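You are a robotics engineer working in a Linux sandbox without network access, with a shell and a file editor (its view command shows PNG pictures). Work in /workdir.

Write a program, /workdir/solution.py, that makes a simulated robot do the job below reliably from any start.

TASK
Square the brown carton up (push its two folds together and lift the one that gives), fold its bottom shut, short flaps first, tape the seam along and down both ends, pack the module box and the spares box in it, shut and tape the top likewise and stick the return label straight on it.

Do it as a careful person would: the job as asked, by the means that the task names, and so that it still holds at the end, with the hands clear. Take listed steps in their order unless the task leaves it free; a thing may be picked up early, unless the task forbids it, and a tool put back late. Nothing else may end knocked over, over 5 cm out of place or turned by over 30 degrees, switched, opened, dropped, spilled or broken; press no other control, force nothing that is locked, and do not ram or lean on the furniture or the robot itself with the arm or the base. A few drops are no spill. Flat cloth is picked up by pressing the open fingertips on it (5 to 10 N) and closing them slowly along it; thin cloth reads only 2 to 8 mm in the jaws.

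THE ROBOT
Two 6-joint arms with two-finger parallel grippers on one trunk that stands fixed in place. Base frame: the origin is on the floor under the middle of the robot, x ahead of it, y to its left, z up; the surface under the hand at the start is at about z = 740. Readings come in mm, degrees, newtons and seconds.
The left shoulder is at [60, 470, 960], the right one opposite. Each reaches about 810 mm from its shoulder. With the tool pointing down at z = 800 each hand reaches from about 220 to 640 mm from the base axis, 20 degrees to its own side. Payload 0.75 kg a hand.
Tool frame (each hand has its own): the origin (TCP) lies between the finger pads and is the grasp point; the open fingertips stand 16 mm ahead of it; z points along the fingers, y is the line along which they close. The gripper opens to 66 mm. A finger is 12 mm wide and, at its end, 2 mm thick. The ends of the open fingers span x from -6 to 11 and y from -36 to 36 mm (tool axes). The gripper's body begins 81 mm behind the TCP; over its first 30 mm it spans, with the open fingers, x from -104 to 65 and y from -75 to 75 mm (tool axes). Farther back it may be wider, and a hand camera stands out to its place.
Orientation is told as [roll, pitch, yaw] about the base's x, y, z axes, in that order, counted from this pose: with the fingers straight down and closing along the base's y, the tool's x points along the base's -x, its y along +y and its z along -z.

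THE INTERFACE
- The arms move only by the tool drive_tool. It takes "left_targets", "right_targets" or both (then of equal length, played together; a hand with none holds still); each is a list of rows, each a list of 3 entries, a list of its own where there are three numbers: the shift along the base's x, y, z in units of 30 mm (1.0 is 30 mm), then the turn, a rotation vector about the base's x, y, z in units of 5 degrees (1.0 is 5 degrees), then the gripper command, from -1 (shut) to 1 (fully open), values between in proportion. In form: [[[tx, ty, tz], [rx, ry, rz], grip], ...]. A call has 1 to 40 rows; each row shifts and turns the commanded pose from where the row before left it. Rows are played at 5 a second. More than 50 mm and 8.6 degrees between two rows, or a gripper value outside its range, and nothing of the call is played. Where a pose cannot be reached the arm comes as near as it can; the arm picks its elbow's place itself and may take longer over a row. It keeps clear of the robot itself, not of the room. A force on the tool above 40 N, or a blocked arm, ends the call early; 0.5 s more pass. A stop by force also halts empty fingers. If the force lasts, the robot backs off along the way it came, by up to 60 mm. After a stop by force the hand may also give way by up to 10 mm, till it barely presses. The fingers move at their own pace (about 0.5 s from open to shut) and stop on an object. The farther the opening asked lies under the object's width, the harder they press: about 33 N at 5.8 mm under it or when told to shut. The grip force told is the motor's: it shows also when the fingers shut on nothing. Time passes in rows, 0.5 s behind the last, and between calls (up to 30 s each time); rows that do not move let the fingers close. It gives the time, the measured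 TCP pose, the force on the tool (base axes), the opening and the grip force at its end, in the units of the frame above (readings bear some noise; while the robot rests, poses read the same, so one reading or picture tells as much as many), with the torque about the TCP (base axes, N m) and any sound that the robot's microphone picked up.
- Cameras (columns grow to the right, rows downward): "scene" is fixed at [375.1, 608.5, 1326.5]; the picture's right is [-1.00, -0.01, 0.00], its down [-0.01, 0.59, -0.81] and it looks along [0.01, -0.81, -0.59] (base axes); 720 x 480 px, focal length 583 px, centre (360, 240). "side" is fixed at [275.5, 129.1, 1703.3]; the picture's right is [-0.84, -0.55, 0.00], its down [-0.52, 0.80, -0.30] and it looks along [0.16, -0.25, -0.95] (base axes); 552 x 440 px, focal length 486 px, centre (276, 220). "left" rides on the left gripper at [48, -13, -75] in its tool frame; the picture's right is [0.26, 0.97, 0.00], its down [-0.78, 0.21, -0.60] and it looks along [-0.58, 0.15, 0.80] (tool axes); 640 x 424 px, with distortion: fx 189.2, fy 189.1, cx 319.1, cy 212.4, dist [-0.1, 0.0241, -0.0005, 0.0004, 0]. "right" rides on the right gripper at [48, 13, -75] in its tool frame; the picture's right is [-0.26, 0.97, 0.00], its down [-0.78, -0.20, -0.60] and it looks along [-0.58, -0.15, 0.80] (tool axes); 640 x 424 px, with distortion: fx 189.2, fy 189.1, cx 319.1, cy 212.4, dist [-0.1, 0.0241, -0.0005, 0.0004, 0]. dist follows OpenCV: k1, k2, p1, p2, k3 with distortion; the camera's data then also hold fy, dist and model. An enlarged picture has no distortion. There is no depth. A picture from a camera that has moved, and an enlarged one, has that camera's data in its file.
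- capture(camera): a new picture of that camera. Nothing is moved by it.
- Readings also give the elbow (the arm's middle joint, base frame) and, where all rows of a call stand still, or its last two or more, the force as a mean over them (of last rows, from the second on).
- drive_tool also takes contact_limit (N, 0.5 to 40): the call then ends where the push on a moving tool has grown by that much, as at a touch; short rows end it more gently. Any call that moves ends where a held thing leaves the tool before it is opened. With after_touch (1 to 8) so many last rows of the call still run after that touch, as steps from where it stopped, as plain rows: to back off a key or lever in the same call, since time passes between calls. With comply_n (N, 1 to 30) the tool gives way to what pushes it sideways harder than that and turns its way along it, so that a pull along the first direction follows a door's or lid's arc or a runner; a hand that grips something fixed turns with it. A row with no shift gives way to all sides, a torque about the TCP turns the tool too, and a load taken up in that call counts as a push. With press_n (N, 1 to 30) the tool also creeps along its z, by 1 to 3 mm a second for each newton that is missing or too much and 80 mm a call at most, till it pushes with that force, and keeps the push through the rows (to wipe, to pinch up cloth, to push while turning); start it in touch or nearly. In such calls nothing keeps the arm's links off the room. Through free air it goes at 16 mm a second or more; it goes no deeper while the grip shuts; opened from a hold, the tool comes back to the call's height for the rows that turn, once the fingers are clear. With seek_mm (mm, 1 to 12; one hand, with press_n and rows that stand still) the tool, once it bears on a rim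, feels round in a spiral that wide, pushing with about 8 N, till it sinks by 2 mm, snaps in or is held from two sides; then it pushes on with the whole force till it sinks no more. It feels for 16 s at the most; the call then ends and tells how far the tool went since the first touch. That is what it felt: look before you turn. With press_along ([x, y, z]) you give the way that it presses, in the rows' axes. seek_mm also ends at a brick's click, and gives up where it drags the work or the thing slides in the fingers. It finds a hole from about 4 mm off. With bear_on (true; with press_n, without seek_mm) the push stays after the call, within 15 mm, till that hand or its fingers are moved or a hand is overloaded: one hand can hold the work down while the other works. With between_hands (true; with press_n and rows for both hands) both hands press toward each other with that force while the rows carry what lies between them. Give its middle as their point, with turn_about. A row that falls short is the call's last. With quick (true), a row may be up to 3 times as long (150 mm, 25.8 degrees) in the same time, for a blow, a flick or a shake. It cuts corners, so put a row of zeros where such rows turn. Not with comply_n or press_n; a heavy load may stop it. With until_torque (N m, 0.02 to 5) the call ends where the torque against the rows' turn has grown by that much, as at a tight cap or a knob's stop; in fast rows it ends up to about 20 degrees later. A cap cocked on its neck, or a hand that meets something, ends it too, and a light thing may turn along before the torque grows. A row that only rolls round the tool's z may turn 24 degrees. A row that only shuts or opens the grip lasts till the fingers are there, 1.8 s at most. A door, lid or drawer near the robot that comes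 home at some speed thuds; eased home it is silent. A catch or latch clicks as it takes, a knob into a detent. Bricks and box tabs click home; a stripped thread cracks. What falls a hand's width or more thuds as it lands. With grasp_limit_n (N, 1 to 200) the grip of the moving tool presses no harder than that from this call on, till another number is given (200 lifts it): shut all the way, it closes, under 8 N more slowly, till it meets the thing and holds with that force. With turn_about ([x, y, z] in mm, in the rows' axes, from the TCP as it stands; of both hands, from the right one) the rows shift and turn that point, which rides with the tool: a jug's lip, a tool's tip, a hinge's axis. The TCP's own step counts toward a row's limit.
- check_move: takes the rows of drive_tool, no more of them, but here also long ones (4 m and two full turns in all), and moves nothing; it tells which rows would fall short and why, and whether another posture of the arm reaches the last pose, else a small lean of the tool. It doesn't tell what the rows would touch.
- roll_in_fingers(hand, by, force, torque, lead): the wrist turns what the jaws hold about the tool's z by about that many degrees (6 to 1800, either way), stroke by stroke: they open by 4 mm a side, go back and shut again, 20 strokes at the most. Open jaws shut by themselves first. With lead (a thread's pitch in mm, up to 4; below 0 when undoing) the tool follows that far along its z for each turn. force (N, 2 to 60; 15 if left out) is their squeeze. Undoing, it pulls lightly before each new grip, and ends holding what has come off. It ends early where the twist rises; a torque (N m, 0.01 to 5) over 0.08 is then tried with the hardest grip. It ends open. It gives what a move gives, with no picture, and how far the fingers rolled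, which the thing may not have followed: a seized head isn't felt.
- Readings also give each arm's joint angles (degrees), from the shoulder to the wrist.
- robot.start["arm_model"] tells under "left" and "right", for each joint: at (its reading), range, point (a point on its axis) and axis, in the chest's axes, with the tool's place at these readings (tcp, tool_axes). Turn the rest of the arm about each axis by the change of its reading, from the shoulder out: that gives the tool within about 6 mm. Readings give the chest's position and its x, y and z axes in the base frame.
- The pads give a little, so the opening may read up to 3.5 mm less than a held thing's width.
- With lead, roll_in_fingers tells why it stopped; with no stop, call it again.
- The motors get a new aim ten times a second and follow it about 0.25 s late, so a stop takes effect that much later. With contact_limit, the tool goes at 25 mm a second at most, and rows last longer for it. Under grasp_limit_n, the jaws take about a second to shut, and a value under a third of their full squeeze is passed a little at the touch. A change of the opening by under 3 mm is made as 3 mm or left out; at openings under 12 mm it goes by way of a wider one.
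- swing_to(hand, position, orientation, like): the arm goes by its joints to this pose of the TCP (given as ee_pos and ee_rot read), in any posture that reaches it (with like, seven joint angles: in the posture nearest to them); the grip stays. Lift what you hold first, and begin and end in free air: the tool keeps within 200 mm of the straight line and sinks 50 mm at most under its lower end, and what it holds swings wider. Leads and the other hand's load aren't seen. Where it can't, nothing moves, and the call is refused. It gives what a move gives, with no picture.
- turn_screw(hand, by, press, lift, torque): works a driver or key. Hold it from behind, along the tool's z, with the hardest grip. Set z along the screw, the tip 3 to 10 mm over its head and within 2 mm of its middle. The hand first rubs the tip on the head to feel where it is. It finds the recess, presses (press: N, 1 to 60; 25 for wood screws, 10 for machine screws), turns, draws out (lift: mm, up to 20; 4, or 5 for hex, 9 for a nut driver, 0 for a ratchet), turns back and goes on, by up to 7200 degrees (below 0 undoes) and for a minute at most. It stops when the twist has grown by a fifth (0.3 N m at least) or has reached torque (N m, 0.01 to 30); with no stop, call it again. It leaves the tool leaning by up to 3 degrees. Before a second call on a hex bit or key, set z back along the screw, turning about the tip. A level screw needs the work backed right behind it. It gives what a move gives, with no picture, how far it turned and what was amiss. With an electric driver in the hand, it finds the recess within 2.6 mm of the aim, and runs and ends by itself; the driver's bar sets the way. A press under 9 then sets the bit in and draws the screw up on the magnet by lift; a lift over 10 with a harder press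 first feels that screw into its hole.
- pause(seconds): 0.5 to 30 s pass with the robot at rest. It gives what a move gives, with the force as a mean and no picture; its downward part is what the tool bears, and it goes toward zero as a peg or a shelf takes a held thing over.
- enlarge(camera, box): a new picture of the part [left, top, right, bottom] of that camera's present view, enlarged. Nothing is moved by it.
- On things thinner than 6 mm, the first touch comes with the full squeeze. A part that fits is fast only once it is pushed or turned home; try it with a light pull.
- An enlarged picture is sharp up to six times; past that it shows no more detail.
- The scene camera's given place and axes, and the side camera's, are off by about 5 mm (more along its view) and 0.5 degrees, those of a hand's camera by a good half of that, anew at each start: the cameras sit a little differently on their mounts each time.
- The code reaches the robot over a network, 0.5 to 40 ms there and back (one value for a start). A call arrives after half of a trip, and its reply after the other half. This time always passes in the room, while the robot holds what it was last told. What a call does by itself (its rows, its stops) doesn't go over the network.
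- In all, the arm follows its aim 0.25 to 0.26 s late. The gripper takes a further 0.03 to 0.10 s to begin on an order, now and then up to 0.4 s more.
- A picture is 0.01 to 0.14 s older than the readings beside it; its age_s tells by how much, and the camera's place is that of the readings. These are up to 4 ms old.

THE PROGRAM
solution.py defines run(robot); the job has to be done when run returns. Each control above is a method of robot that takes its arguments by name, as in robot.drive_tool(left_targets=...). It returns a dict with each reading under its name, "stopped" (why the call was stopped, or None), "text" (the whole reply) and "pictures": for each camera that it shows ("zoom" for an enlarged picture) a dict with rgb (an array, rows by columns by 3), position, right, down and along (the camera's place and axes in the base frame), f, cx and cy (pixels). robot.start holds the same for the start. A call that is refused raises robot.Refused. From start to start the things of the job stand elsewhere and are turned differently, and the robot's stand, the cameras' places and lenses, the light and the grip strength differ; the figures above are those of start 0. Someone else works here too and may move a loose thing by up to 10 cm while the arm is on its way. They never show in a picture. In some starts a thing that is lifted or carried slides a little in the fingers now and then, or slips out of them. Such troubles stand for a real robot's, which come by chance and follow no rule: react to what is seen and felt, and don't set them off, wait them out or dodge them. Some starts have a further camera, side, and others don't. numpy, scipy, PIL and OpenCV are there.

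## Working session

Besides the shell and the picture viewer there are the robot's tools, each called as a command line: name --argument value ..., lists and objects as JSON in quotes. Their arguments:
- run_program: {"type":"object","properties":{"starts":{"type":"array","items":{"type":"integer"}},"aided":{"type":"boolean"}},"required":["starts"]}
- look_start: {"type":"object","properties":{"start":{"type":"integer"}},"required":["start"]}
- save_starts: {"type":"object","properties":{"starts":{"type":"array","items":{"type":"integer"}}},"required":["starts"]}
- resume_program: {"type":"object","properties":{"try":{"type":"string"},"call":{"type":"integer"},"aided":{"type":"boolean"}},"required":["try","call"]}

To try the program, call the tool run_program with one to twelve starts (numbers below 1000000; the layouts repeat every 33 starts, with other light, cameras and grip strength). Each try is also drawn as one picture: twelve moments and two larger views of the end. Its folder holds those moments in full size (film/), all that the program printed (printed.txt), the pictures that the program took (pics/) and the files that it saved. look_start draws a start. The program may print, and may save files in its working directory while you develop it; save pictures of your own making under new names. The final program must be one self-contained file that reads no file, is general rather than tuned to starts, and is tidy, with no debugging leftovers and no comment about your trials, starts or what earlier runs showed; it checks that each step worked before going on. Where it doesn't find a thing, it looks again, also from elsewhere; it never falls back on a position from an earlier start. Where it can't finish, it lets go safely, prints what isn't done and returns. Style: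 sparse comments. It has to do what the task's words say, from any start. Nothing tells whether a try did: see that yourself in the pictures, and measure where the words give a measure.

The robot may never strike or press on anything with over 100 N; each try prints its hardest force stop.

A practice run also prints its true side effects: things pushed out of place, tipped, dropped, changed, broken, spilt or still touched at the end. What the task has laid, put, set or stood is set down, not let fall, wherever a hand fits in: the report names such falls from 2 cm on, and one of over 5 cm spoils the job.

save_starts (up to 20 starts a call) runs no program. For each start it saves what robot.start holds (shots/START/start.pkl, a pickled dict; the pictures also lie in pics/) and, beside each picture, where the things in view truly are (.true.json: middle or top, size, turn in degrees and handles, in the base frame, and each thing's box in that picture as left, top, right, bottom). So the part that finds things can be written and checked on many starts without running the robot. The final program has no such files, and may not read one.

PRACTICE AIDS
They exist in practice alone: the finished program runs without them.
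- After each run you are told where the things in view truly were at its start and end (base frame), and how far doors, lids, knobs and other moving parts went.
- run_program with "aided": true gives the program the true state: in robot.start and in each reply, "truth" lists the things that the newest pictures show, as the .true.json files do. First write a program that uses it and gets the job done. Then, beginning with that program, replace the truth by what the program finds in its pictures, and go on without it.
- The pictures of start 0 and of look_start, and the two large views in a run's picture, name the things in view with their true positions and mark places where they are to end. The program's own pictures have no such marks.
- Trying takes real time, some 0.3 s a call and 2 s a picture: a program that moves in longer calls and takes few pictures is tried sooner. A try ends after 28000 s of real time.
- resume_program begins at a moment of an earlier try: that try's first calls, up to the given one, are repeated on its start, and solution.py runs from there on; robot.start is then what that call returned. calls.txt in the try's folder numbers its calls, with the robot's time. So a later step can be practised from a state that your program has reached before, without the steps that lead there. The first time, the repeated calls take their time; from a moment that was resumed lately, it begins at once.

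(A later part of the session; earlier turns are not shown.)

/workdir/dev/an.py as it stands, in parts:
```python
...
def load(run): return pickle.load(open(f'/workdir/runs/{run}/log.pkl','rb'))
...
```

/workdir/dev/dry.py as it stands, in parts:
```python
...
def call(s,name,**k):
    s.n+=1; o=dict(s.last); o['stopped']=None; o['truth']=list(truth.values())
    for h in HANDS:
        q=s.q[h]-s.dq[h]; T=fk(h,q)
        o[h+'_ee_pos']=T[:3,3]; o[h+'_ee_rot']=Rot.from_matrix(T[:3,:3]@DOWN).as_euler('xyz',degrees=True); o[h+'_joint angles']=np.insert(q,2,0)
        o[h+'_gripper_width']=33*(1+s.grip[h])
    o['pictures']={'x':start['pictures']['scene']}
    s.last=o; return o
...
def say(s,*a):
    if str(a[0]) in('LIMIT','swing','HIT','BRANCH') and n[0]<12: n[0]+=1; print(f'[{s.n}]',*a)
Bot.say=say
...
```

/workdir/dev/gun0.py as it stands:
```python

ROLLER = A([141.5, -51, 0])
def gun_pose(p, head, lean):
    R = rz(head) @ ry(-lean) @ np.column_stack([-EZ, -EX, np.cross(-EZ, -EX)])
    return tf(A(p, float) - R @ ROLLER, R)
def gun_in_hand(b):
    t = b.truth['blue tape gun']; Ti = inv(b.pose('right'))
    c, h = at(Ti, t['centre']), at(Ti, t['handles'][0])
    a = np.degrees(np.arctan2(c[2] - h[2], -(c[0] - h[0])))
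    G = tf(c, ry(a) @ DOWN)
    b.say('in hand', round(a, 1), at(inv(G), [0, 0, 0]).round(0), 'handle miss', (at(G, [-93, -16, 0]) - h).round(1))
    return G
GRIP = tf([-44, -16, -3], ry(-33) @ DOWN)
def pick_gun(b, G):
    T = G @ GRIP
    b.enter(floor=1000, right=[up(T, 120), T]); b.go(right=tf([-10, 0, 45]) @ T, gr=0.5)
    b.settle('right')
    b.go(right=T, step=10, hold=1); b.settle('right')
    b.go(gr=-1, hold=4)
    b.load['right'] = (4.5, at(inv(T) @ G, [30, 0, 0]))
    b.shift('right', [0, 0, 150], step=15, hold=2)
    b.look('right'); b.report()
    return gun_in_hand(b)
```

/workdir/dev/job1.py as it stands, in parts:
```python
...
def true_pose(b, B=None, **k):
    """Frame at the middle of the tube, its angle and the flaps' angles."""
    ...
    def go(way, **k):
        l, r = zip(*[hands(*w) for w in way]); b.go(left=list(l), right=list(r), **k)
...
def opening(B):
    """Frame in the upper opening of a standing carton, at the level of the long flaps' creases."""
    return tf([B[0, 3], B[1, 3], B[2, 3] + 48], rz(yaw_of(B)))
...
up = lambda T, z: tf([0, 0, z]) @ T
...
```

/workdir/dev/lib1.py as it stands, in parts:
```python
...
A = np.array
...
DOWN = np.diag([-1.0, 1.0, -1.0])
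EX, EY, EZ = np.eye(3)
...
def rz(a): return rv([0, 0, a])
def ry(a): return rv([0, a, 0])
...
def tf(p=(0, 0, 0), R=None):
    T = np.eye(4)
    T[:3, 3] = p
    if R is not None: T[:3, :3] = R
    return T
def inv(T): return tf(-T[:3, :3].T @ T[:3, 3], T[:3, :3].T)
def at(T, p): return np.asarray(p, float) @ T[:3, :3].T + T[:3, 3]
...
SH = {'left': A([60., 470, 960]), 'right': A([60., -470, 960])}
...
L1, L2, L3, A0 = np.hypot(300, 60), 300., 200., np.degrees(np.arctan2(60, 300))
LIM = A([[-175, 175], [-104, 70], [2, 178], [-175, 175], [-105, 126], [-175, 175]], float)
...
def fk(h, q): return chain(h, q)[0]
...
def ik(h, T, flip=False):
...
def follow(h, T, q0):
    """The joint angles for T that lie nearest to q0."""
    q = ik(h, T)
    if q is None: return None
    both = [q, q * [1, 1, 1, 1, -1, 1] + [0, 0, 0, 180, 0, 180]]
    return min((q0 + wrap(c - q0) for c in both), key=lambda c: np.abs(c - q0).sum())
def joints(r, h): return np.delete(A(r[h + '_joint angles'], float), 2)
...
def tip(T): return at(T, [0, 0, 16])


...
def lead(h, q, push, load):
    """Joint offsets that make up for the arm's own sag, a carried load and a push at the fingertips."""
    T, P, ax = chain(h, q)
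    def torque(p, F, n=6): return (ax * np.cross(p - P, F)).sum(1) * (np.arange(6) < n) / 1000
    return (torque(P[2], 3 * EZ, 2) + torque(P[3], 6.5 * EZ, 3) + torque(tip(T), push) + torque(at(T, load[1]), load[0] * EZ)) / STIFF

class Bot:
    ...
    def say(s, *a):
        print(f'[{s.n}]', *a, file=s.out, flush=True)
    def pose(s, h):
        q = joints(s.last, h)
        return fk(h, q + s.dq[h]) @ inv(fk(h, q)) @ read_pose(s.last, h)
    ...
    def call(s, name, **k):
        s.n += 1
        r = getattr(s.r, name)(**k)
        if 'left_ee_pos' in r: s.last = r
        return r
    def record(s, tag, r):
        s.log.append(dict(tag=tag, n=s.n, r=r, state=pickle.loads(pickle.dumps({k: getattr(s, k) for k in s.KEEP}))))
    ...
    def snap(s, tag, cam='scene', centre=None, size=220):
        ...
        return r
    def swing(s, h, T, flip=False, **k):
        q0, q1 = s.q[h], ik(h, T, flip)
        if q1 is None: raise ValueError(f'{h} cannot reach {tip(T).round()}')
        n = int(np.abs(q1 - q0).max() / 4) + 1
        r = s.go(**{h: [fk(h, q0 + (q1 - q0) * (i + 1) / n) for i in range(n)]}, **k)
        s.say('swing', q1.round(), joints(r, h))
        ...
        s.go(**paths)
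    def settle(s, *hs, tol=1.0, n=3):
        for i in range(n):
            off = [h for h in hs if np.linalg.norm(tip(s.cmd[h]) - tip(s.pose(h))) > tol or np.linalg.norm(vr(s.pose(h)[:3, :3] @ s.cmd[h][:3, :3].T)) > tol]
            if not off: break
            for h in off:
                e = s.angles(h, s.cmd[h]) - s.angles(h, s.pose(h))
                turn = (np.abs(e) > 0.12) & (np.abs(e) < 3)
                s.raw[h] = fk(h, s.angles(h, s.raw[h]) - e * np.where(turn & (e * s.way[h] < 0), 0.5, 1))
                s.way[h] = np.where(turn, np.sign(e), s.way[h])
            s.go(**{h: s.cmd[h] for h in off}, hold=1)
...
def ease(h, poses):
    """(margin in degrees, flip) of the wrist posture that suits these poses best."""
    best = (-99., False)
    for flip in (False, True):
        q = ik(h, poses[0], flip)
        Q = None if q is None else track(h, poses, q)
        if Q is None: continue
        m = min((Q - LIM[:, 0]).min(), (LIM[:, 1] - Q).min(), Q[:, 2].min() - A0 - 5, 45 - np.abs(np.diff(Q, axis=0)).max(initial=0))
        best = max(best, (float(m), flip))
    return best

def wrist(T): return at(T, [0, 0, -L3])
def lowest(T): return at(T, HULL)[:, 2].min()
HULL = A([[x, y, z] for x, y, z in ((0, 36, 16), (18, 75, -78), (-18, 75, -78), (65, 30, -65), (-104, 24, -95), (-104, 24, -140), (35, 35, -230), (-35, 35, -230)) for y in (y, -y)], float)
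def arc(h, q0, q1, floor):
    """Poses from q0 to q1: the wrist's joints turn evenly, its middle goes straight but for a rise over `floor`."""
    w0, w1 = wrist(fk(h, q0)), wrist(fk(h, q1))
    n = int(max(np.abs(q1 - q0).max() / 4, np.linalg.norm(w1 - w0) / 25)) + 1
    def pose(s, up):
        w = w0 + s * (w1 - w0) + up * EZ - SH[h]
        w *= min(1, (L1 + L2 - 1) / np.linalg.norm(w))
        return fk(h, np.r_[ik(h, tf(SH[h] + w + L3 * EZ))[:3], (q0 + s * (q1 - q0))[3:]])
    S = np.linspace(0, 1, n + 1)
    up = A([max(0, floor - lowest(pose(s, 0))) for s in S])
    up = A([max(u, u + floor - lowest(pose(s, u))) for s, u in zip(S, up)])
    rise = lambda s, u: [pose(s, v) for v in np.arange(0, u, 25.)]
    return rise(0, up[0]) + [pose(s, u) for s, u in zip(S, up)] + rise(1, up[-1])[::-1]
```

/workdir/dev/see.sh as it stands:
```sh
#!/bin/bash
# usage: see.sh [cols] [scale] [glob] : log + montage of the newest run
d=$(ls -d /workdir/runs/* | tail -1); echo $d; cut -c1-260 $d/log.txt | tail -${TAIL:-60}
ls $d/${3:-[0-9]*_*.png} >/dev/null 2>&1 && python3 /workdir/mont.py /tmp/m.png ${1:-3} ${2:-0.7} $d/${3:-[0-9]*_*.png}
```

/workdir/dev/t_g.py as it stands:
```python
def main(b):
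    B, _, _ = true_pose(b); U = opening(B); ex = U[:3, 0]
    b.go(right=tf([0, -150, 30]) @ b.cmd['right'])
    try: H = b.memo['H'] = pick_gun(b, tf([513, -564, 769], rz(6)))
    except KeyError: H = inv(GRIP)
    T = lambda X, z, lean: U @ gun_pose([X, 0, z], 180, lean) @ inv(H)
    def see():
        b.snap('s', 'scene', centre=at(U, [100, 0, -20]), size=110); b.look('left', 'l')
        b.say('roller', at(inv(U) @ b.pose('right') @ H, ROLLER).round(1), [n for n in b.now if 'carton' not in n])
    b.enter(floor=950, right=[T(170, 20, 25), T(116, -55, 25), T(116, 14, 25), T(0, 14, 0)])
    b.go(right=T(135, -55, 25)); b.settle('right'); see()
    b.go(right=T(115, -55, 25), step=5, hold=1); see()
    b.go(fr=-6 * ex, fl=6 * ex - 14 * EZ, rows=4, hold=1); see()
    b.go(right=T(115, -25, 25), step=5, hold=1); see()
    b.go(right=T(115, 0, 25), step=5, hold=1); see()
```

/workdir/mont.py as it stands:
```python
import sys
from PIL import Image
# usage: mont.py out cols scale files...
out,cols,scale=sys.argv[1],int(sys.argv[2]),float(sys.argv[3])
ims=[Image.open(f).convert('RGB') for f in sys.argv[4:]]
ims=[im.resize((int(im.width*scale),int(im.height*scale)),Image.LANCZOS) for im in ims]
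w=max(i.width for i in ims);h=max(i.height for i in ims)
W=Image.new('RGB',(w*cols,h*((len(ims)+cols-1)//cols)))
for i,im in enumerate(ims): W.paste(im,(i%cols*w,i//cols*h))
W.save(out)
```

```bash
cd /workdir/dev; ./see.sh 4 0.55 '[0-9]*_[sl].png' | grep -v "\] B "| tail -34 | cut -c1-170
```

```text
/workdir/runs/057_start28
[86] TRUE C[315 -92 859] y-91 t90 bb=90 bt=4 fb=84 ft=-0 lb=90 lt=0 lw=90 rb=90 rt=-0 rw=90
[87] r [ 418 -283 1039] e[ 1 3 -2] 1d F[11 4 2] w0.0
[87] swing right 29 [ -23.    8.  123. -141.  -25.  119.]
[88] r [ 561 -583 1034] e[ 1 4 -3] 1d F[ 2 2 -4] w0.0
[89] r [ 478 -583 873] e[-2 1 1] 1d F[1 0 4] w0.0
[90] r [ 469 -580 798] e[-1 4 0] 0d F[ 1 -0 2] w49.5
[91] r [ 469 -585 796] e[-1 -1 -1] 1d F[-6 3 4] w49.5
[92] r [ 469 -584 796] e[-1 -0 -1] 0d F[-1 1 -3] w49.5
[93] r [ 470 -584 797] e[-0 -0 -1] 0d F[ 1 -2 -4] w49.5
[94] r [ 479 -584 753] e[-1 0 1] 0d F[-6 2 5] w49.5
[95] r [ 480 -584 753] e[ 0 -0 -0] 0d F[-6 3 6] w49.5
[96] r [ 481 -583 752] e[ 1 0 -0] 0d F[-5 3 6] w22.0
[97] r [ 482 -583 900] e[ 2 1 -2] 0d F[ 2  0 -12] w22.0
[98] TRUE C[315 -92 859] y-91 t90 bb=90 blue tape gun[ 517 -563  915] y6.0 t4 bt=4 fb=85 ft=-0 lb=90 lt=0 lw=89 rb=90 rw=89
[98] in hand 37.4 [-46. -16.  -5.] handle miss [-0.5  0.9  0.4]
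[98] swing right 19 [  15.  -35.  134.    3.   24. -154.]
[99] r [ 501 -538 1037] e[ 3 -0 -1] 1d F[12 -2 -1] w22.0
[100] r [ 478 -520 1065] e[ 63 -117  -6] 52d F[11 -1 -0] w22.0 right hand out of reach, approached as far as the arm can: row 15 (row 15: joint 4 at its end (1 is at the 
[100] BRANCH right [ -7. -22. 134. -87.   0. -15.] [ -7. -22. 134. -68.   0. -35.]
```

View /tmp/m.png

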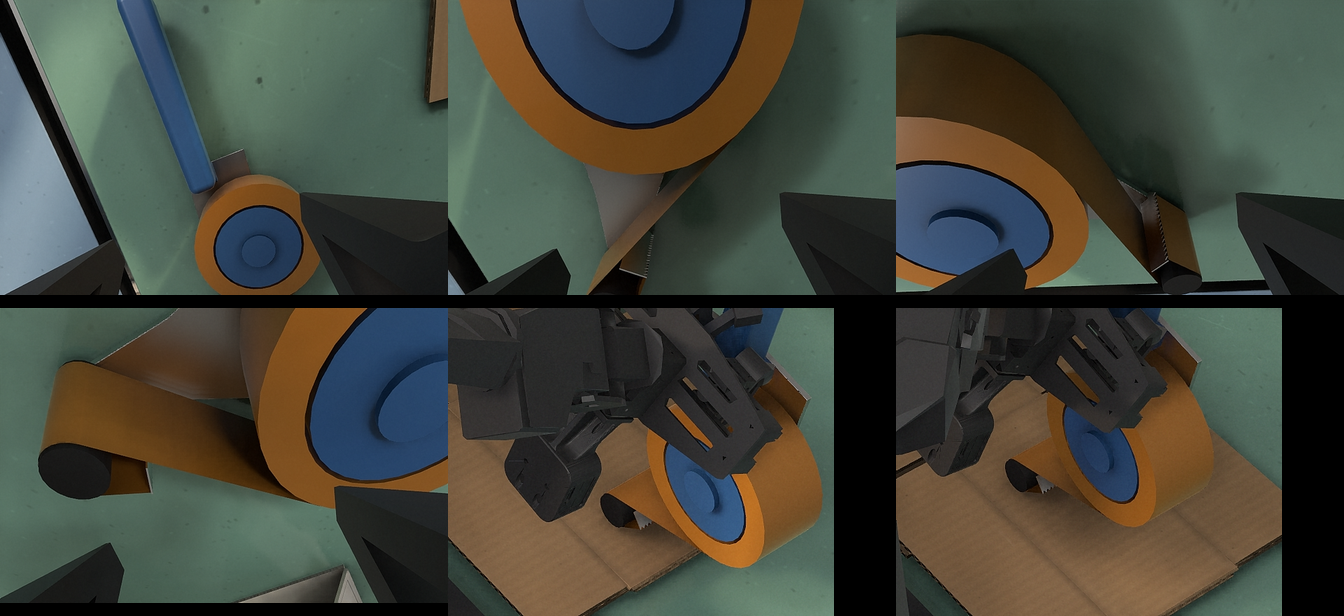

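```bash
cd /workdir/dev; cat > an_gun.py <<'E'
exec(open('lib1.py').read()); exec(open('geo.py').read()); up = lambda T, z: tf([0, 0, z]) @ T; exec(open('gun0.py').read())
import sys
def score(poses):
    best = -99
    for flip in (False, True):
        Q = [ik('right', T, flip) for T in poses]
        if any(q is None for q in Q): return -99, 0
        Q = A(Q)
        m = min((Q - LIM[:, 0]).min(), (LIM[:, 1] - Q).min(), (Q[:, 2].min() - A0 - 10), np.abs(Q[:, 4]).min() - 5, 75 - np.abs(np.diff(Q, axis=0)).max())
        if m > best: best, f = m, flip
    return best, (f if best > -99 else 0)
for l0, l1 in ((45, -55), (25, -55)):
  way = [(130, -55, l0), (116, -20, l0), (112, 10, l0 * .8), (60, 14, l0 * .4), (0, 14, 0), (-60, 14, -20), (-112, 10, -40), (-116, -20, l1), (-116, -55, l1), (-130, -55, l1)]
  for name, grip in (('33/0', GRIP), ('45/180', tf([-44, -16, -3], ry(-45) @ rz(180) @ DOWN)), ('25/180', tf([-44, -16, -3], ry(-25) @ rz(180) @ DOWN))):
    for rim in (908, 840):
        res = []
        for head in range(30, 240, 15):
            o = max((score([tf([x, y, rim], rz(head - 180)) @ gun_pose([X, 0, z], 180, l) @ grip for X, z, l in way]) + (x, y)) for x in (350, 390, 430, 470) for y in (-60, -110, -160, -210))
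            if o[0] > 0: res.append(f'{head}:{o[0]:.0f}{"f" if o[1] else ""}({o[2]},{o[3]})')
        print(l0, name, rim, *res)
E
python3 an_gun.py
```

```text
45 33/0 908
45 33/0 840
45 45/180 908 105:3(350,-210) 120:31(430,-210) 135:29(390,-110) 150:22(350,-110)
45 45/180 840 105:0(390,-210) 120:25(470,-210) 135:24(390,-110) 150:16(350,-60)
45 25/180 908 135:7(430,-60)
45 25/180 840
25 33/0 908
25 33/0 840
25 45/180 908 105:3(350,-210) 120:32(350,-210) 135:30(430,-110) 150:30(390,-60) 165:21(350,-160)
25 45/180 840 105:7(350,-210) 120:25(470,-210) 135:24(390,-110) 150:18(390,-60) 165:20(350,-110)
25 25/180 908 105:4(430,-210) 120:3(430,-210) 135:7(430,-60) 150:1(470,-60)
25 25/180 840
```

```bash
cd /workdir/dev; sed -i "s/for l0, l1 in ((45, -55), (25, -55)):/for l0, l1 in ((35, -55),):/; s/  for name, grip in .*/  for name, grip in [(f'{p}\/{r}', tf([-44, -16, -3], ry(-p) @ rz(r) @ DOWN)) for p, r in ((30, 0), (15, 0), (0, 0), (-15, 0), (10, 180), (30, 180), (35, 180), (40, 180), (50, 180))]:/; s/range(30, 240, 15)/range(30, 270, 15)/" an_gun.py; python3 an_gun.py; python3 - <<'E'
import json,glob,numpy as np
o=[]
for s in range(33):
    for f in glob.glob(f'/workdir/shots/{s}/pics/*.true.json'):
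        g=[t for t in json.load(open(f))['things'] if 'gun' in t['name']]
        if g: o.append((s,*[int(v) for v in g[0]['centre'][:2]],int(g[0]['yaw']))); break
print(o)
E
```

```text
35 30/0 908
35 30/0 840
35 15/0 908
35 15/0 840
35 0/0 908 75:1(390,-210) 90:8(390,-160) 165:7(430,-210) 180:9(350,-160)
35 0/0 840 75:1(350,-210) 90:4(350,-160) 165:5(430,-210) 180:7(350,-160)
35 -15/0 908 60:3(350,-210) 75:9(390,-210) 90:16(390,-160) 105:15(350,-110) 150:9(470,-210) 165:15(390,-210) 180:14(350,-110) 195:5(350,-210)
35 -15/0 840 75:8(350,-210) 90:12(430,-210) 105:12(350,-110) 150:9(470,-210) 165:13(390,-210) 180:9(350,-210)
35 10/180 908 90:8f(470,-210) 105:14f(470,-160) 120:13f(390,-60) 135:2f(350,-110) 150:2f(430,-110) 165:6f(430,-210) 180:8f(350,-160)
35 10/180 840 90:10f(390,-210) 105:24f(390,-210) 120:25f(430,-160) 135:24f(350,-60) 150:20f(430,-160) 165:17f(350,-60) 180:4f(350,-160)
35 30/180 908 105:10(350,-210) 120:14(430,-210) 135:16(470,-60) 150:6(390,-210) 165:1(350,-60)
35 30/180 840 135:0(430,-60)
35 35/180 908 105:17(350,-210) 120:23(470,-160) 135:24(430,-60) 150:17(430,-160) 165:6(350,-110)
35 35/180 840 120:6(430,-210) 135:12(430,-60)
35 40/180 908 105:16(350,-210) 120:29(430,-210) 135:29(350,-110) 150:23(390,-60) 165:9(350,-160)
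35 40/180 840 105:2(470,-210) 120:16(470,-160) 135:17(390,-110) 150:6(430,-210) 165:8(350,-110)
35 50/180 908 120:29(390,-210) 135:35(350,-160) 150:29(350,-110)
35 50/180 840 120:24(390,-210) 135:28(350,-160) 150:24(350,-60)
[(4, 501, -562, 4), (16, 435, -404, 6), (24, 432, -463, -3), (32, 469, -479, 15)]
```

```bash
cd /workdir/dev; python3 - <<'E'
s=open('lib1.py').read()
i=s.index("    def swing(s, h, T, flip=False, **k):"); j=s.index("    def settle(")
s=s[:i]+'''    def hop(s, h, q):
        """A short move by the joints, for where the wrist passes its singular posture."""
        aim = q - s.dq[h] + lead(h, q, np.zeros(3), s.load[h]); T = fk(h, aim)
        r = s.call('swing_to', hand=h, position=T[:3, 3].tolist(), like=np.insert(aim, 2, 0).tolist(),
                   orientation=Rot.from_matrix(T[:3, :3] @ DOWN).as_euler('xyz', degrees=True).tolist())
        s.raw[h], s.cmd[h], s.way[h] = T, fk(h, q), np.zeros(6)
        s.q[h] = follow(h, s.cmd[h], joints(r, h) + s.dq[h])
        s.say('hop', h, q.round(), joints(r, h).round(), r['stopped']); s.record('hop', r)
    def enter(s, floor=900., **ways):
        """Go to the first pose of each hand's way, above `floor`, in the wrist posture that suits all of it."""
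        rest = {}
        for h, way in ways.items():
            m, flip = ease(h, way)
            if m < 2: raise ValueError(f'{h} cannot reach {m} {[tip(T).round() for T in way if ik(h, T) is None][:1]}')
            s.say('swing', h, round(m), ik(h, way[0], flip).round())
            Q = arc(h, s.q[h], ik(h, way[0], flip), floor)
            near = np.flatnonzero(np.abs(Q[:, 4]) < 12)
            if len(near):
                i, j = near[0], min(near[-1] + 1, len(Q) - 1)
                if i: s.go(**{h: [fk(h, q) for q in Q[:i]]})
                s.hop(h, Q[j]); Q = Q[j:]
            rest[h] = [fk(h, q) for q in Q]
        s.go(**rest)
'''+s[j:]
i=s.index("def arc(h, q0, q1, floor):")
s=s[:i]+'''def arc(h, q0, q1, floor):
    """Joint angles from q0 to q1: the wrist's joints turn evenly, its middle goes straight but for a rise over `floor`."""
    w0, w1 = wrist(fk(h, q0)), wrist(fk(h, q1))
    n = int(max(np.abs(q1 - q0).max() / 4, np.linalg.norm(w1 - w0) / 25)) + 1
    def angles(s, up):
        w = w0 + s * (w1 - w0) + up * EZ - SH[h]
        w *= min(1, (L1 + L2 - 1) / np.linalg.norm(w))
        return np.r_[ik(h, tf(SH[h] + w + L3 * EZ))[:3], (q0 + s * (q1 - q0))[3:]]
    S = np.linspace(0, 1, n + 1); up = np.zeros(n + 1)
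    for _ in range(3): up = np.maximum(up, up + [floor - lowest(fk(h, angles(s, u))) for s, u in zip(S, up)])
    rise = lambda s, u: [angles(s, v) for v in np.arange(0, u, 25.)]
    return A(rise(0, up[0]) + [angles(s, u) for s, u in zip(S, up)] + rise(1, up[-1])[::-1])
'''
s=s.replace("45 - np.abs(np.diff(Q, axis=0)).max(initial=0))","45 - np.abs(np.diff(Q, axis=0)).max(initial=0), 2 * np.abs(Q[:, 4]).min() - 8)")
open('lib1.py','w').write(s)
s=open('dry.py').read()
s=s.replace("        q=s.q[h]-s.dq[h]; T=fk(h,q)","        q=np.delete(A(k['like']),2) if k.get('hand')==h and 'like' in k else s.q[h]-s.dq[h]; T=fk(h,q)").replace("'BRANCH')","'BRANCH','hop')").replace("n[0]<12","n[0]<25")
open('dry.py','w').write(s)
E
sed -i 's/^GRIP = .*/GRIP = tf([-44, -16, -3], ry(-43) @ rz(180) @ DOWN)/' gun0.py
python3 - <<'E'
s=open('/workdir/dev/gun0.py').read()
i=s.index("    a = np.degrees(np.arctan2"); j=s.index("GRIP =")
s=s[:i]+'''    G0 = inv(GRIP); d = (c - h) @ G0[:3, :3]
    a = np.degrees(np.arctan2(d[2], d[0]))
    G = tf(c, G0[:3, :3] @ ry(-a))
    b.say('in hand', round(a, 1), at(inv(G), [0, 0, 0]).round(0), 'handle miss', (at(G, [-93, -16, 0]) - h).round(1))
    return G
'''+s[j:]
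open('/workdir/dev/gun0.py','w').write(s)
E
./build.sh lib1.py state.py geo.py job1.py gun0.py t_g.py; python3 dry.py 056_start28 85
```

```text
[87] swing right 31 [-25.   7. 129.  77.  21.  80.]
[94] swing right 20 [ 13. -33. 131.  12.  31.  17.]
dry ok
```

resume_program --try "056_start28" --call 85 --aided true

```text
start 28: the program ran to its end; ended at 184 s after 33 calls; force stops 0; side effects: rc carton back bottom is still touched; rc carton front bottom is still touched; rc gun is still touched; picture: runs/058_start28/film.png
truly, at the start (base frame, mm): brown carton middle [359.0, -160.0, 742.0], turned -90.0 degrees; module box middle [288.0, 29.0, 755.0], turned 1.0 degrees; brown carton inside top [317.0, -160.0, 813.0], turned -90.0 degrees; spares box middle [296.0, 159.0, 756.0], turned -97.0 degrees; return label middle [446.0, 105.0, 815.0], turned -68.0 degrees; label feeder middle [477.0, 117.0, 777.0], turned -68.0 degrees; brown carton back wall middle [358.0, -300.0, 751.0], turned to 178.0 degrees (shut 90.0, open 0.0); brown carton left wall middle [359.0, -130.0, 748.0], turned to 2.0 degrees (shut 90.0, open 0.0); brown carton back bottom flap middle [274.0, -300.0, 751.0], turned to 0.0 degrees (shut 90.0, open 0.0); brown carton back top flap middle [442.0, -301.0, 751.0], turned to 0.0 degrees (shut 90.0, open 0.0); brown carton right wall middle [358.0, -330.0, 744.0], turned to 2.0 degrees (shut 90.0, open 0.0); brown carton front bottom flap middle [275.0, -160.0, 742.0], turned to 0.0 degrees (shut 90.0, open 0.0); brown carton left bottom flap middle [279.0, -130.0, 748.0], turned to 0.0 degrees (shut 90.0, open 0.0); power socket middle [325.0, 310.0, 749.0], turned 3.0 degrees; guide pin middle [390.0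, 310.0, 753.0], turned -87.0 degrees; brown carton front top flap middle [443.0, -161.0, 742.0], turned to 0.0 degrees (shut 90.0, open 0.0)
truly, at the end (base frame, mm): brown carton middle [314.0, -92.0, 859.0], turned -91.0 degrees; module box middle [283.0, 40.0, 755.0], turned 1.0 degrees; brown carton inside top [386.0, -93.0, 901.0], turned -91.0 degrees; spares box middle [296.0, 159.0, 756.0], turned -97.0 degrees; return label middle [446.0, 105.0, 815.0], turned -68.0 degrees; brown carton left bottom flap middle [387.0, -27.0, 903.0], turned to 90.0 degrees (shut 90.0, open 0.0); blue tape gun middle [382.0, -311.0, 1012.0], turned 89.0 degrees; brown carton front bottom flap middle [350.0, -92.0, 910.0], turned to 86.0 degrees (shut 90.0, open 0.0); brown carton left wall middle [387.0, 9.0, 859.0], turned to 89.3 degrees (shut 90.0, open 0.0); brown carton back bottom flap middle [422.0, -94.0, 907.0], turned to 90.3 degrees (shut 90.0, open 0.0); brown carton back wall middle [458.0, -95.0, 859.0], turned to 90.7 degrees (shut 90.0, open 0.0); brown carton right bottom flap middle [386.0, -159.0, 903.0], turned to 90.0 degrees (shut 90.0, open 0.0); brown carton front top flap middle [314.0, -92.0, 775.0], turned to -0.2 degrees (shut 90.0, open 0.0); brown carton right wall middle [385.0, -195.0, 859.0], turned to 89.3 degrees (shut 90.0, open 0.0); brown carton right top flap middle [385.0, -195.0, 779.0], turned to -0.0 degrees (shut 90.0, open 0.0); label feeder middle [477.0, 117.0, 777.0], turned -68.0 degrees
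truly, parts that move: brown carton back wall turns from 90 (shut) to 0 (open) degrees: 178 at the start, 90.3 to 178 on the way, 90.7 at the end; brown carton left wall turns from 90 (shut) to 0 (open) degrees: 2 at the start, 2 to 89.7 on the way, 89.3 at the end; brown carton back bottom flap turns from 90 (shut) to 0 (open) degrees: 0 at the start, 0 to 90.3 on the way, 90.3 at the end; brown carton back top flap turns from 90 (shut) to 0 (open) degrees: 0 at the start, 0 to 3.8 on the way, 3.7 at the end; brown carton right wall turns from 90 (shut) to 0 (open) degrees: 2 at the start, 2 to 89.7 on the way, 89.3 at the end; brown carton front bottom flap turns from 90 (shut) to 0 (open) degrees: 0 at the start, 0 to 86 on the way, 86 at the end; brown carton left bottom flap turns from 90 (shut) to 0 (open) degrees: 0 at the start, 0 to 90 on the way, 90 at the end; brown carton front top flap turns from 90 (shut) to 0 (open) degrees: 0 at the start, -0.5 to 0 on the way, -0.2 at the end
```

```bash
cd /workdir/dev; rm /tmp/m.png; ./see.sh 4 0.55 '[0-9]*_[sl].png' | grep -v "\] B "| tail -30 | cut -c1-170
```

```text
[91] r [ 473 -584 799] e[ 1 -1 -0] 0d F[-5 2 4] w49.5
[92] r [ 471 -583 797] e[-1 0 -2] 0d F[ 7 -4 -6] w49.5
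[93] r [ 471 -583 798] e[-1 0 -1] 0d F[ 6 -3 -7] w49.5
[94] r [ 481 -584 756] e[-1 -0 1] 0d F[-5 2 6] w49.5
[95] r [ 482 -583 754] e[ 1 0 -0] 0d F[-5 2 4] w49.5
[96] r [ 483 -583 754] e[ 1 0 -0] 0d F[-6 2 5] w22.0
[97] r [ 484 -582 903] e[ 2 1 -1] 0d F[ 1 -1 -12] w22.0
[98] TRUE C[315 -92 859] y-91 t90 bb=90 blue tape gun[ 515 -562  914] y6.0 t8 bt=4 fb=85 ft=-0 lb=90 lw=89 rb=90 rt=-0 rw=89
[98] in hand -8.0 [-44. -17.  -6.] handle miss [ 0.3 -2.1  0.3]
[98] swing right 32 [  9. -29. 125.  19.  42.  10.]
[99] r [ 427 -426 1020] e[ 3 0 -0] 1d F[ 2  0 -11] w21.8
[100] r [ 402 -369 1072] e[ 3 -1 2] 0d F[ 3 0 -7] w21.8
[101] r [ 402 -334 998] e[ 3 -1 4] 0d F[-0 0 1] w21.8
[102] r [ 400 -332 994] e[ 1 1 -1] 0d F[ 7 2 -2] w21.8
[103] r [ 398 -332 991] e[-1 1 -3] 0d F[ 9 5 -4] w21.8
[104] r [ 398 -333 993] e[-1 -0 -1] 0d F[ 2  1 -12] w21.8
[105] TRUE C[314 -92 859] y-91 t90 bb=90 blue tape gun[ 382 -337  958] y89.0 t90 bt=4 fb=86 ft=-0 lb=90 lw=89 rb=90 rt=-0 rw=89
[106] roller [135.6  -2.  -56.1] ['module box', 'spares box', 'return label', 'blue tape gun']
[107] r [ 398 -314 994] e[-2 -1 -0] 0d F[-8 -5 -6] w21.8
[108] TRUE C[314 -92 859] y-91 t90 bb=90 blue tape gun[ 382 -317  959] y88.0 t90 bt=4 fb=86 ft=-0 lb=90 lw=89 rb=90 rt=-0 rw=89
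[109] roller [115.9  -1.4 -55.4] ['module box', 'spares box', 'return label', 'blue tape gun']
[110] l [376 -38 910] e[-4 0 -2] 2d F[-5 10 16] w65.2 | r [ 397 -307 996] e[-2 6 2] 2d F[-5 -6 -5] w22.0
[111] TRUE C[314 -92 859] y-91 t90 bb=90 blue tape gun[ 383 -312  960] y88.0 t91 bt=4 fb=86 ft=-0 lb=90 lw=89 rb=90 rt=-0 rw=89
[112] roller [111.5  -3.2 -54.6] ['module box', 'spares box', 'return label', 'blue tape gun']
[113] r [ 396 -307 1024] e[-3 6 -0] 2d F[ 3 -2 -12] w22.0
[114] TRUE C[314 -92 859] y-91 t90 bb=90 blue tape gun[ 382 -312  989] y89.0 t91 bt=4 fb=86 ft=-0 lb=90 lw=89 rb=90 rt=-0 rw=89
[115] roller [111.6  -4.9 -26.8] ['module box', 'spares box', 'return label', 'blue tape gun']
[116] r [ 397 -307 1048] e[-2 6 -1] 2d F[ 2 -3 -12] w22.0
[117] TRUE C[314 -92 859] y-91 t90 bb=90 blue tape gun[ 382 -311 1012] y89.0 t91 bt=4 fb=86 ft=-0 lb=90 lw=89 rb=90 rt=-0 rw=89
[118] roller [111.2  -4.3  -3. ] ['module box', 'spares box', 'return label', 'blue tape gun']
```

View /tmp/m.png

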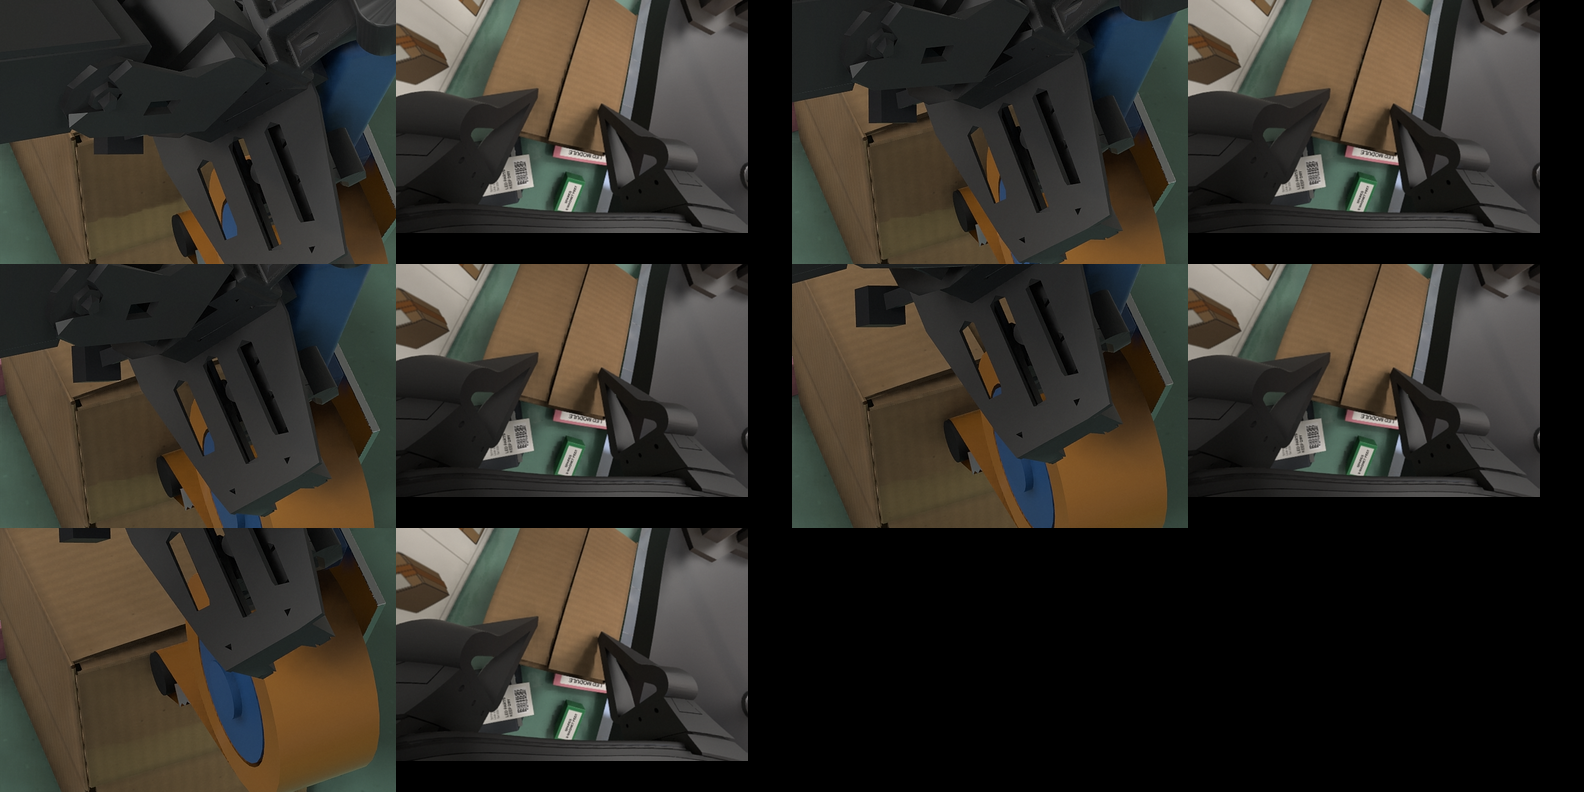

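```bash
cd /workdir/dev; cat > t_g.py <<'E'
def main(b):
    B, _, _ = true_pose(b); U = opening(B); ex = U[:3, 0]; H = b.memo['H']
    T = lambda X, z, lean: U @ gun_pose([X, 0, z], 180, lean) @ inv(H)
    def see():
        b.snap('s', 'scene', centre=at(U, [100, 0, -30]), size=80)
        b.say('roller', at(inv(U) @ b.pose('right') @ H, ROLLER).round(1), [n for n in b.now if 'carton' not in n], b.last['right_moment'])
    b.go(right=T(125, 0, 25), fr=0 * ex); b.go(right=T(125, -55, 45)); see()
    for X in (112, 106, 100, 94):
        b.go(right=T(X, -55, 45), step=3, hold=1); see()
    b.go(right=T(94, -25, 45), step=5, hold=1); see()
    b.go(right=T(94, -5, 45), step=5, hold=1); see()
E
python3 resume.py 058_start28 118; ./build.sh lib1.py state.py geo.py job1.py gun0.py t_g.py; python3 dry.py 058_start28 118
```

```text
dry ok
```

resume_program --try "058_start28" --call 118 --aided true

```text
start 28: the program ran to its end; ended at 195 s after 16 calls; force stops 0; side effects: rc carton back bottom is still touched; rc carton front bottom is still touched; rc gun is still touched; picture: runs/059_start28/film.png
truly, at the start (base frame, mm): brown carton middle [359.0, -160.0, 742.0], turned -90.0 degrees; module box middle [288.0, 29.0, 755.0], turned 1.0 degrees; brown carton inside top [317.0, -160.0, 813.0], turned -90.0 degrees; spares box middle [296.0, 159.0, 756.0], turned -97.0 degrees; return label middle [446.0, 105.0, 815.0], turned -68.0 degrees; label feeder middle [477.0, 117.0, 777.0], turned -68.0 degrees; brown carton back wall middle [358.0, -300.0, 751.0], turned to 178.0 degrees (shut 90.0, open 0.0); brown carton left wall middle [359.0, -130.0, 748.0], turned to 2.0 degrees (shut 90.0, open 0.0); brown carton back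 bottom flap middle [274.0, -300.0, 751.0], turned to 0.0 degrees (shut 90.0, open 0.0); brown carton back top flap middle [442.0, -301.0, 751.0], turned to 0.0 degrees (shut 90.0, open 0.0); brown carton right wall middle [358.0, -330.0, 744.0], turned to 2.0 degrees (shut 90.0, open 0.0); brown carton front bottom flap middle [275.0, -160.0, 742.0], turned to 0.0 degrees (shut 90.0, open 0.0); brown carton left bottom flap middle [279.0, -130.0, 748.0], turned to 0.0 degrees (shut 90.0, open 0.0); power socket middle [325.0, 310.0, 749.0], turned 3.0 degrees; guide pin middle [390.0, 310.0, 753.0], turned -87.0 degrees; brown carton front top flap middle [443.0, -161.0, 742.0], turned to 0.0 degrees (shut 90.0, open 0.0)
truly, at the end (base frame, mm): brown carton middle [315.0, -92.0, 859.0], turned -91.0 degrees; module box middle [283.0, 40.0, 755.0], turned 1.0 degrees; brown carton inside top [387.0, -93.0, 901.0], turned -91.0 degrees; spares box middle [296.0, 159.0, 756.0], turned -97.0 degrees; return label middle [446.0, 105.0, 815.0], turned -68.0 degrees; brown carton left bottom flap middle [387.0, -27.0, 903.0], turned to 90.0 degrees (shut 90.0, open 0.0); blue tape gun middle [387.0, -338.0, 962.0], turned 88.0 degrees; brown carton front bottom flap middle [350.0, -92.0, 910.0], turned to 86.0 degrees (shut 90.0, open 0.0); brown carton left wall middle [388.0, 8.0, 859.0], turned to 89.2 degrees (shut 90.0, open 0.0); brown carton back bottom flap middle [423.0, -95.0, 907.0], turned to 90.3 degrees (shut 90.0, open 0.0); brown carton back wall middle [458.0, -95.0, 859.0], turned to 90.8 degrees (shut 90.0, open 0.0); brown carton right bottom flap middle [386.0, -160.0, 903.0], turned to 90.0 degrees (shut 90.0, open 0.0); brown carton front top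 flap middle [314.0, -92.0, 775.0], turned to -0.4 degrees (shut 90.0, open 0.0); brown carton right wall middle [386.0, -195.0, 859.0], turned to 89.2 degrees (shut 90.0, open 0.0); brown carton right top flap middle [385.0, -195.0, 779.0], turned to -0.0 degrees (shut 90.0, open 0.0); label feeder middle [477.0, 117.0, 777.0], turned -68.0 degrees
truly, parts that move: brown carton back wall turns from 90 (shut) to 0 (open) degrees: 178 at the start, 90.3 to 178 on the way, 90.8 at the end; brown carton left wall turns from 90 (shut) to 0 (open) degrees: 2 at the start, 2 to 89.7 on the way, 89.2 at the end; brown carton back bottom flap turns from 90 (shut) to 0 (open) degrees: 0 at the start, 0 to 90.3 on the way, 90.3 at the end; brown carton back top flap turns from 90 (shut) to 0 (open) degrees: 0 at the start, 0 to 0 on the way, 0 at the end; brown carton right wall turns from 90 (shut) to 0 (open) degrees: 2 at the start, 2 to 89.7 on the way, 89.2 at the end; brown carton front bottom flap turns from 90 (shut) to 0 (open) degrees: 0 at the start, 0 to 86 on the way, 86 at the end; brown carton left bottom flap turns from 90 (shut) to 0 (open) degrees: 0 at the start, 0 to 90 on the way, 90 at the end; brown carton front top flap turns from 90 (shut) to 0 (open) degrees: 0 at the start, -0.5 to 0 on the way, -0.4 at the end
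```

```bash
cd /workdir/dev; rm /tmp/m.png; ./see.sh 4 0.55 '[0-9]*_[sl].png' | grep -v "\] B "| tail -30 | cut -c1-170
```

```text
/workdir/runs/059_start28
[119] TRUE C[314 -92 859] y-91 t90 bb=90 blue tape gun[ 382 -311 1012] y89.0 t91 fb=86 ft=-0 lb=90 lw=89 rb=90 rt=-0 rw=89
[120] r [ 400 -323 1050] e[1 0 0] 0d F[10 3 -2] w22.0
[121] r [ 397 -365 950] e[-2 -0 0] 1d F[0 1 1] w22.0
[122] TRUE C[315 -92 859] y-91 t90 bb=90 blue tape gun[ 383 -357  916] y89.0 t90 fb=86 ft=-0 lb=90 lw=89 rb=90 rt=-0 rw=89
[122] roller [126.1  -3.2 -56. ] ['module box', 'spares box', 'return label', 'blue tape gun', 'label feeder'] [-0.32, 0.02, -0.06]
[123] r [ 397 -352 948] e[-3 -0 -2] 1d F[ 3 -1 -2] w22.0
[124] TRUE C[315 -92 859] y-91 t90 bb=90 blue tape gun[ 382 -344  915] y90.0 t90 fb=86 ft=-0 lb=90 lw=89 rb=90 rt=-0 rw=89
[124] roller [112.3  -4.  -56.5] ['module box', 'spares box', 'return label', 'blue tape gun', 'label feeder'] [-0.13, 0.04, 0.32]
[125] r [ 398 -352 948] e[-1 -6 -2] 1d F[ 1 -5 0] w22.0
[126] TRUE C[315 -92 859] y-91 t90 bb=90 blue tape gun[ 384 -343  914] y89.0 t90 fb=86 ft=-0 lb=90 lw=89 rb=90 rt=-0 rw=89
[126] roller [112.5  -0.7 -58.5] ['module box', 'spares box', 'return label', 'blue tape gun', 'label feeder'] [-0.33, 0.06, 0.28]
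[127] r [ 400 -350 947] e[ 0 -10 -3] 2d F[ 2 -7 -2] w22.0
[128] TRUE C[315 -92 859] y-91 t90 bb=90 blue tape gun[ 385 -342  913] y88.0 t91 fb=86 ft=-0 lb=90 lw=89 rb=90 rt=-0 rw=89
[128] roller [112.3   2.4 -61.8] ['module box', 'spares box', 'return label', 'blue tape gun', 'label feeder'] [-0.54, 0.03, 0.27]
[129] r [ 400 -347 946] e[ 0 -13 -4] 2d F[-5 -8 -3] w22.0
[130] TRUE C[315 -92 859] y-91 t90 bb=90 blue tape gun[ 386 -340  912] y88.0 t91 fb=86 ft=-0 lb=90 lw=89 rb=90 rt=-0 rw=89
[130] roller [110.4   2.8 -64.1] ['module box', 'spares box', 'return label', 'blue tape gun', 'label feeder'] [-0.69, 0.05, 0.29]
[131] r [ 401 -345 976] e[ 2 -11 -4] 2d F[ 3 -4 -12] w22.0 heard: rip
[132] TRUE C[315 -92 859] y-91 t90 bb=90 blue tape gun[ 387 -339  942] y87.0 t91 fb=86 ft=-0 lb=90 lw=89 rb=90 rt=-0 rw=89
[132] roller [109.1   4.9 -34.7] ['module box', 'spares box', 'return label', 'blue tape gun', 'label feeder'] [-0.85, -0.13, -0.35]
[133] r [ 401 -344 997] e[ 1 -10 -3] 3d F[ 2 -3 -13] w22.0 heard: rip
[134] TRUE C[315 -92 859] y-91 t90 bb=90 blue tape gun[ 387 -338  962] y88.0 t92 fb=86 ft=-0 lb=90 lw=89 rb=90 rt=-0 rw=89
[134] roller [108.6   3.2 -14.6] ['module box', 'spares box', 'return label', 'blue tape gun', 'label feeder'] [-0.87, -0.15, -0.35]
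```

View /tmp/m.png

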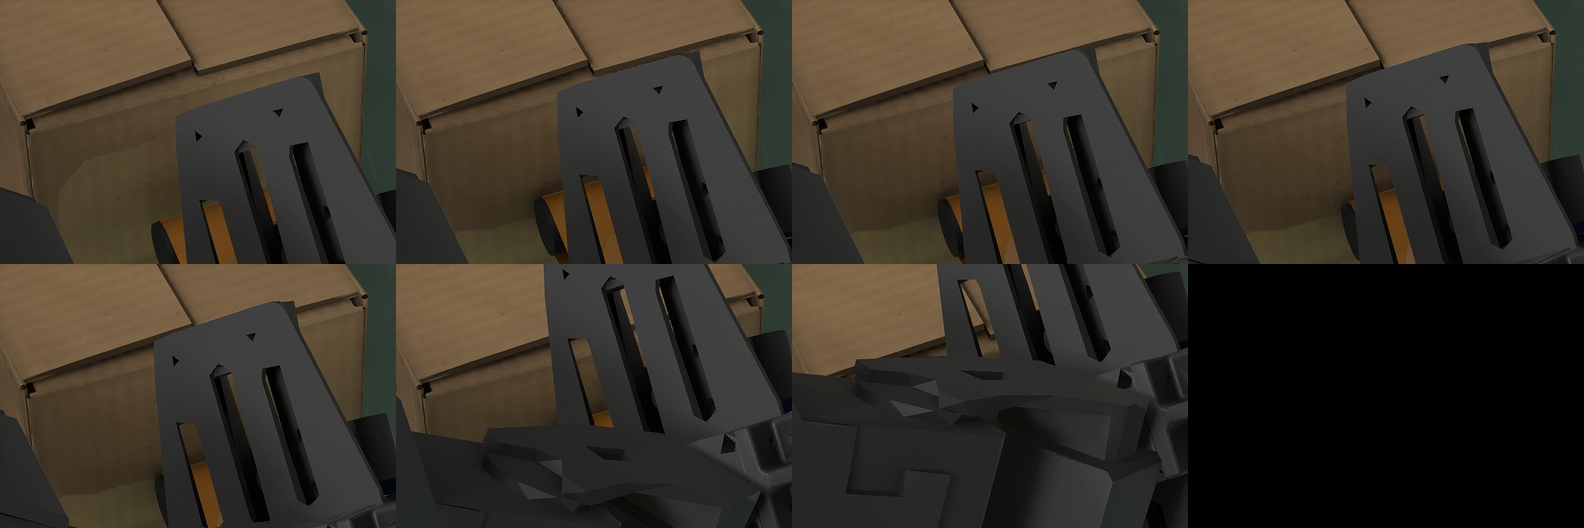

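```bash
cd /workdir/dev; cat > t_g.py <<'E'
def main(b):
    B, _, _ = true_pose(b); U = opening(B); ex = U[:3, 0]; H = b.memo['H']
    T = lambda X, z, lean: U @ gun_pose([X, 0, z], 180, lean) @ inv(H)
    def see(X):
        b.snap('s', 'scene', centre=at(U, [X, 0, -10]), size=110); b.snap('s', 'side', centre=at(U, [X, 0, -10]), size=130)
        b.say('roller', at(inv(U) @ b.pose('right') @ H, ROLLER).round(1), [n for n in b.now if 'carton' not in n], b.last['right_moment'])
    b.go(right=[T(96, 10, 42), T(98, 16, 38), T(95, 16, 32)], step=4, hold=1); see(90)
    b.go(right=[T(85, 11, 25), T(70, 9, 10)], step=5, hold=1); see(70)
    b.go(right=T(20, 9, -15), step=8, hold=1); see(50)
E
python3 resume.py 059_start28 134; ./build.sh lib1.py state.py geo.py job1.py gun0.py t_g.py; python3 dry.py 059_start28 134
```

```text
dry ok
```

resume_program --try "059_start28" --call 134 --aided true

```text
start 28: the program ran to its end; ended at 208 s after 10 calls; force stops 0; side effects: rc carton back bottom is still touched; rc gun is still touched; picture: runs/060_start28/film.png
truly, at the start (base frame, mm): brown carton middle [359.0, -160.0, 742.0], turned -90.0 degrees; module box middle [288.0, 29.0, 755.0], turned 1.0 degrees; brown carton inside top [317.0, -160.0, 813.0], turned -90.0 degrees; spares box middle [296.0, 159.0, 756.0], turned -97.0 degrees; return label middle [446.0, 105.0, 815.0], turned -68.0 degrees; label feeder middle [477.0, 117.0, 777.0], turned -68.0 degrees; brown carton back wall middle [358.0, -300.0, 751.0], turned to 178.0 degrees (shut 90.0, open 0.0); brown carton left wall middle [359.0, -130.0, 748.0], turned to 2.0 degrees (shut 90.0, open 0.0); brown carton back bottom flap middle [274.0, -300.0, 751.0],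 turned to 0.0 degrees (shut 90.0, open 0.0); brown carton back top flap middle [442.0, -301.0, 751.0], turned to 0.0 degrees (shut 90.0, open 0.0); brown carton right wall middle [358.0, -330.0, 744.0], turned to 2.0 degrees (shut 90.0, open 0.0); brown carton front bottom flap middle [275.0, -160.0, 742.0], turned to 0.0 degrees (shut 90.0, open 0.0); brown carton left bottom flap middle [279.0, -130.0, 748.0], turned to 0.0 degrees (shut 90.0, open 0.0); power socket middle [325.0, 310.0, 749.0], turned 3.0 degrees; guide pin middle [390.0, 310.0, 753.0], turned -87.0 degrees; brown carton front top flap middle [443.0, -161.0, 742.0], turned to 0.0 degrees (shut 90.0, open 0.0)
truly, at the end (base frame, mm): brown carton middle [315.0, -92.0, 859.0], turned -91.0 degrees; module box middle [283.0, 40.0, 755.0], turned 1.0 degrees; brown carton inside top [387.0, -92.0, 901.0], turned -91.0 degrees; spares box middle [296.0, 159.0, 756.0], turned -97.0 degrees; return label middle [446.0, 105.0, 815.0], turned -68.0 degrees; brown carton left bottom flap middle [387.0, -27.0, 903.0], turned to 90.0 degrees (shut 90.0, open 0.0); blue tape gun middle [383.0, -128.0, 1071.0], turned -96.0 degrees; brown carton front bottom flap middle [351.0, -92.0, 907.0], turned to 89.6 degrees (shut 90.0, open 0.0); brown carton left wall middle [388.0, 8.0, 859.0], turned to 89.2 degrees (shut 90.0, open 0.0); brown carton back bottom flap middle [423.0, -95.0, 907.0], turned to 90.3 degrees (shut 90.0, open 0.0); brown carton back wall middle [459.0, -95.0, 859.0], turned to 90.8 degrees (shut 90.0, open 0.0); brown carton right bottom flap middle [387.0, -160.0, 903.0], turned to 90.0 degrees (shut 90.0, open 0.0); brown carton front top flap middle [315.0, -92.0, 775.0], turned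 to -0.7 degrees (shut 90.0, open 0.0); brown carton right wall middle [386.0, -195.0, 859.0], turned to 89.2 degrees (shut 90.0, open 0.0); brown carton right top flap middle [386.0, -195.0, 779.0], turned to -0.0 degrees (shut 90.0, open 0.0); label feeder middle [477.0, 117.0, 777.0], turned -68.0 degrees
truly, parts that move: brown carton back wall turns from 90 (shut) to 0 (open) degrees: 178 at the start, 90.7 to 178 on the way, 90.8 at the end; brown carton left wall turns from 90 (shut) to 0 (open) degrees: 2 at the start, 2 to 89.3 on the way, 89.2 at the end; brown carton back bottom flap turns from 90 (shut) to 0 (open) degrees: 0 at the start, 0 to 90.3 on the way, 90.3 at the end; brown carton back top flap turns from 90 (shut) to 0 (open) degrees: 0 at the start, 0 to 3.9 on the way, 3.9 at the end; brown carton right wall turns from 90 (shut) to 0 (open) degrees: 2 at the start, 2 to 89.3 on the way, 89.2 at the end; brown carton front bottom flap turns from 90 (shut) to 0 (open) degrees: 0 at the start, 0 to 89.6 on the way, 89.6 at the end; brown carton left bottom flap turns from 90 (shut) to 0 (open) degrees: 0 at the start, 0 to 90 on the way, 90 at the end; brown carton front top flap turns from 90 (shut) to 0 (open) degrees: 0 at the start, -0.7 to 0 on the way, -0.7 at the end
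```

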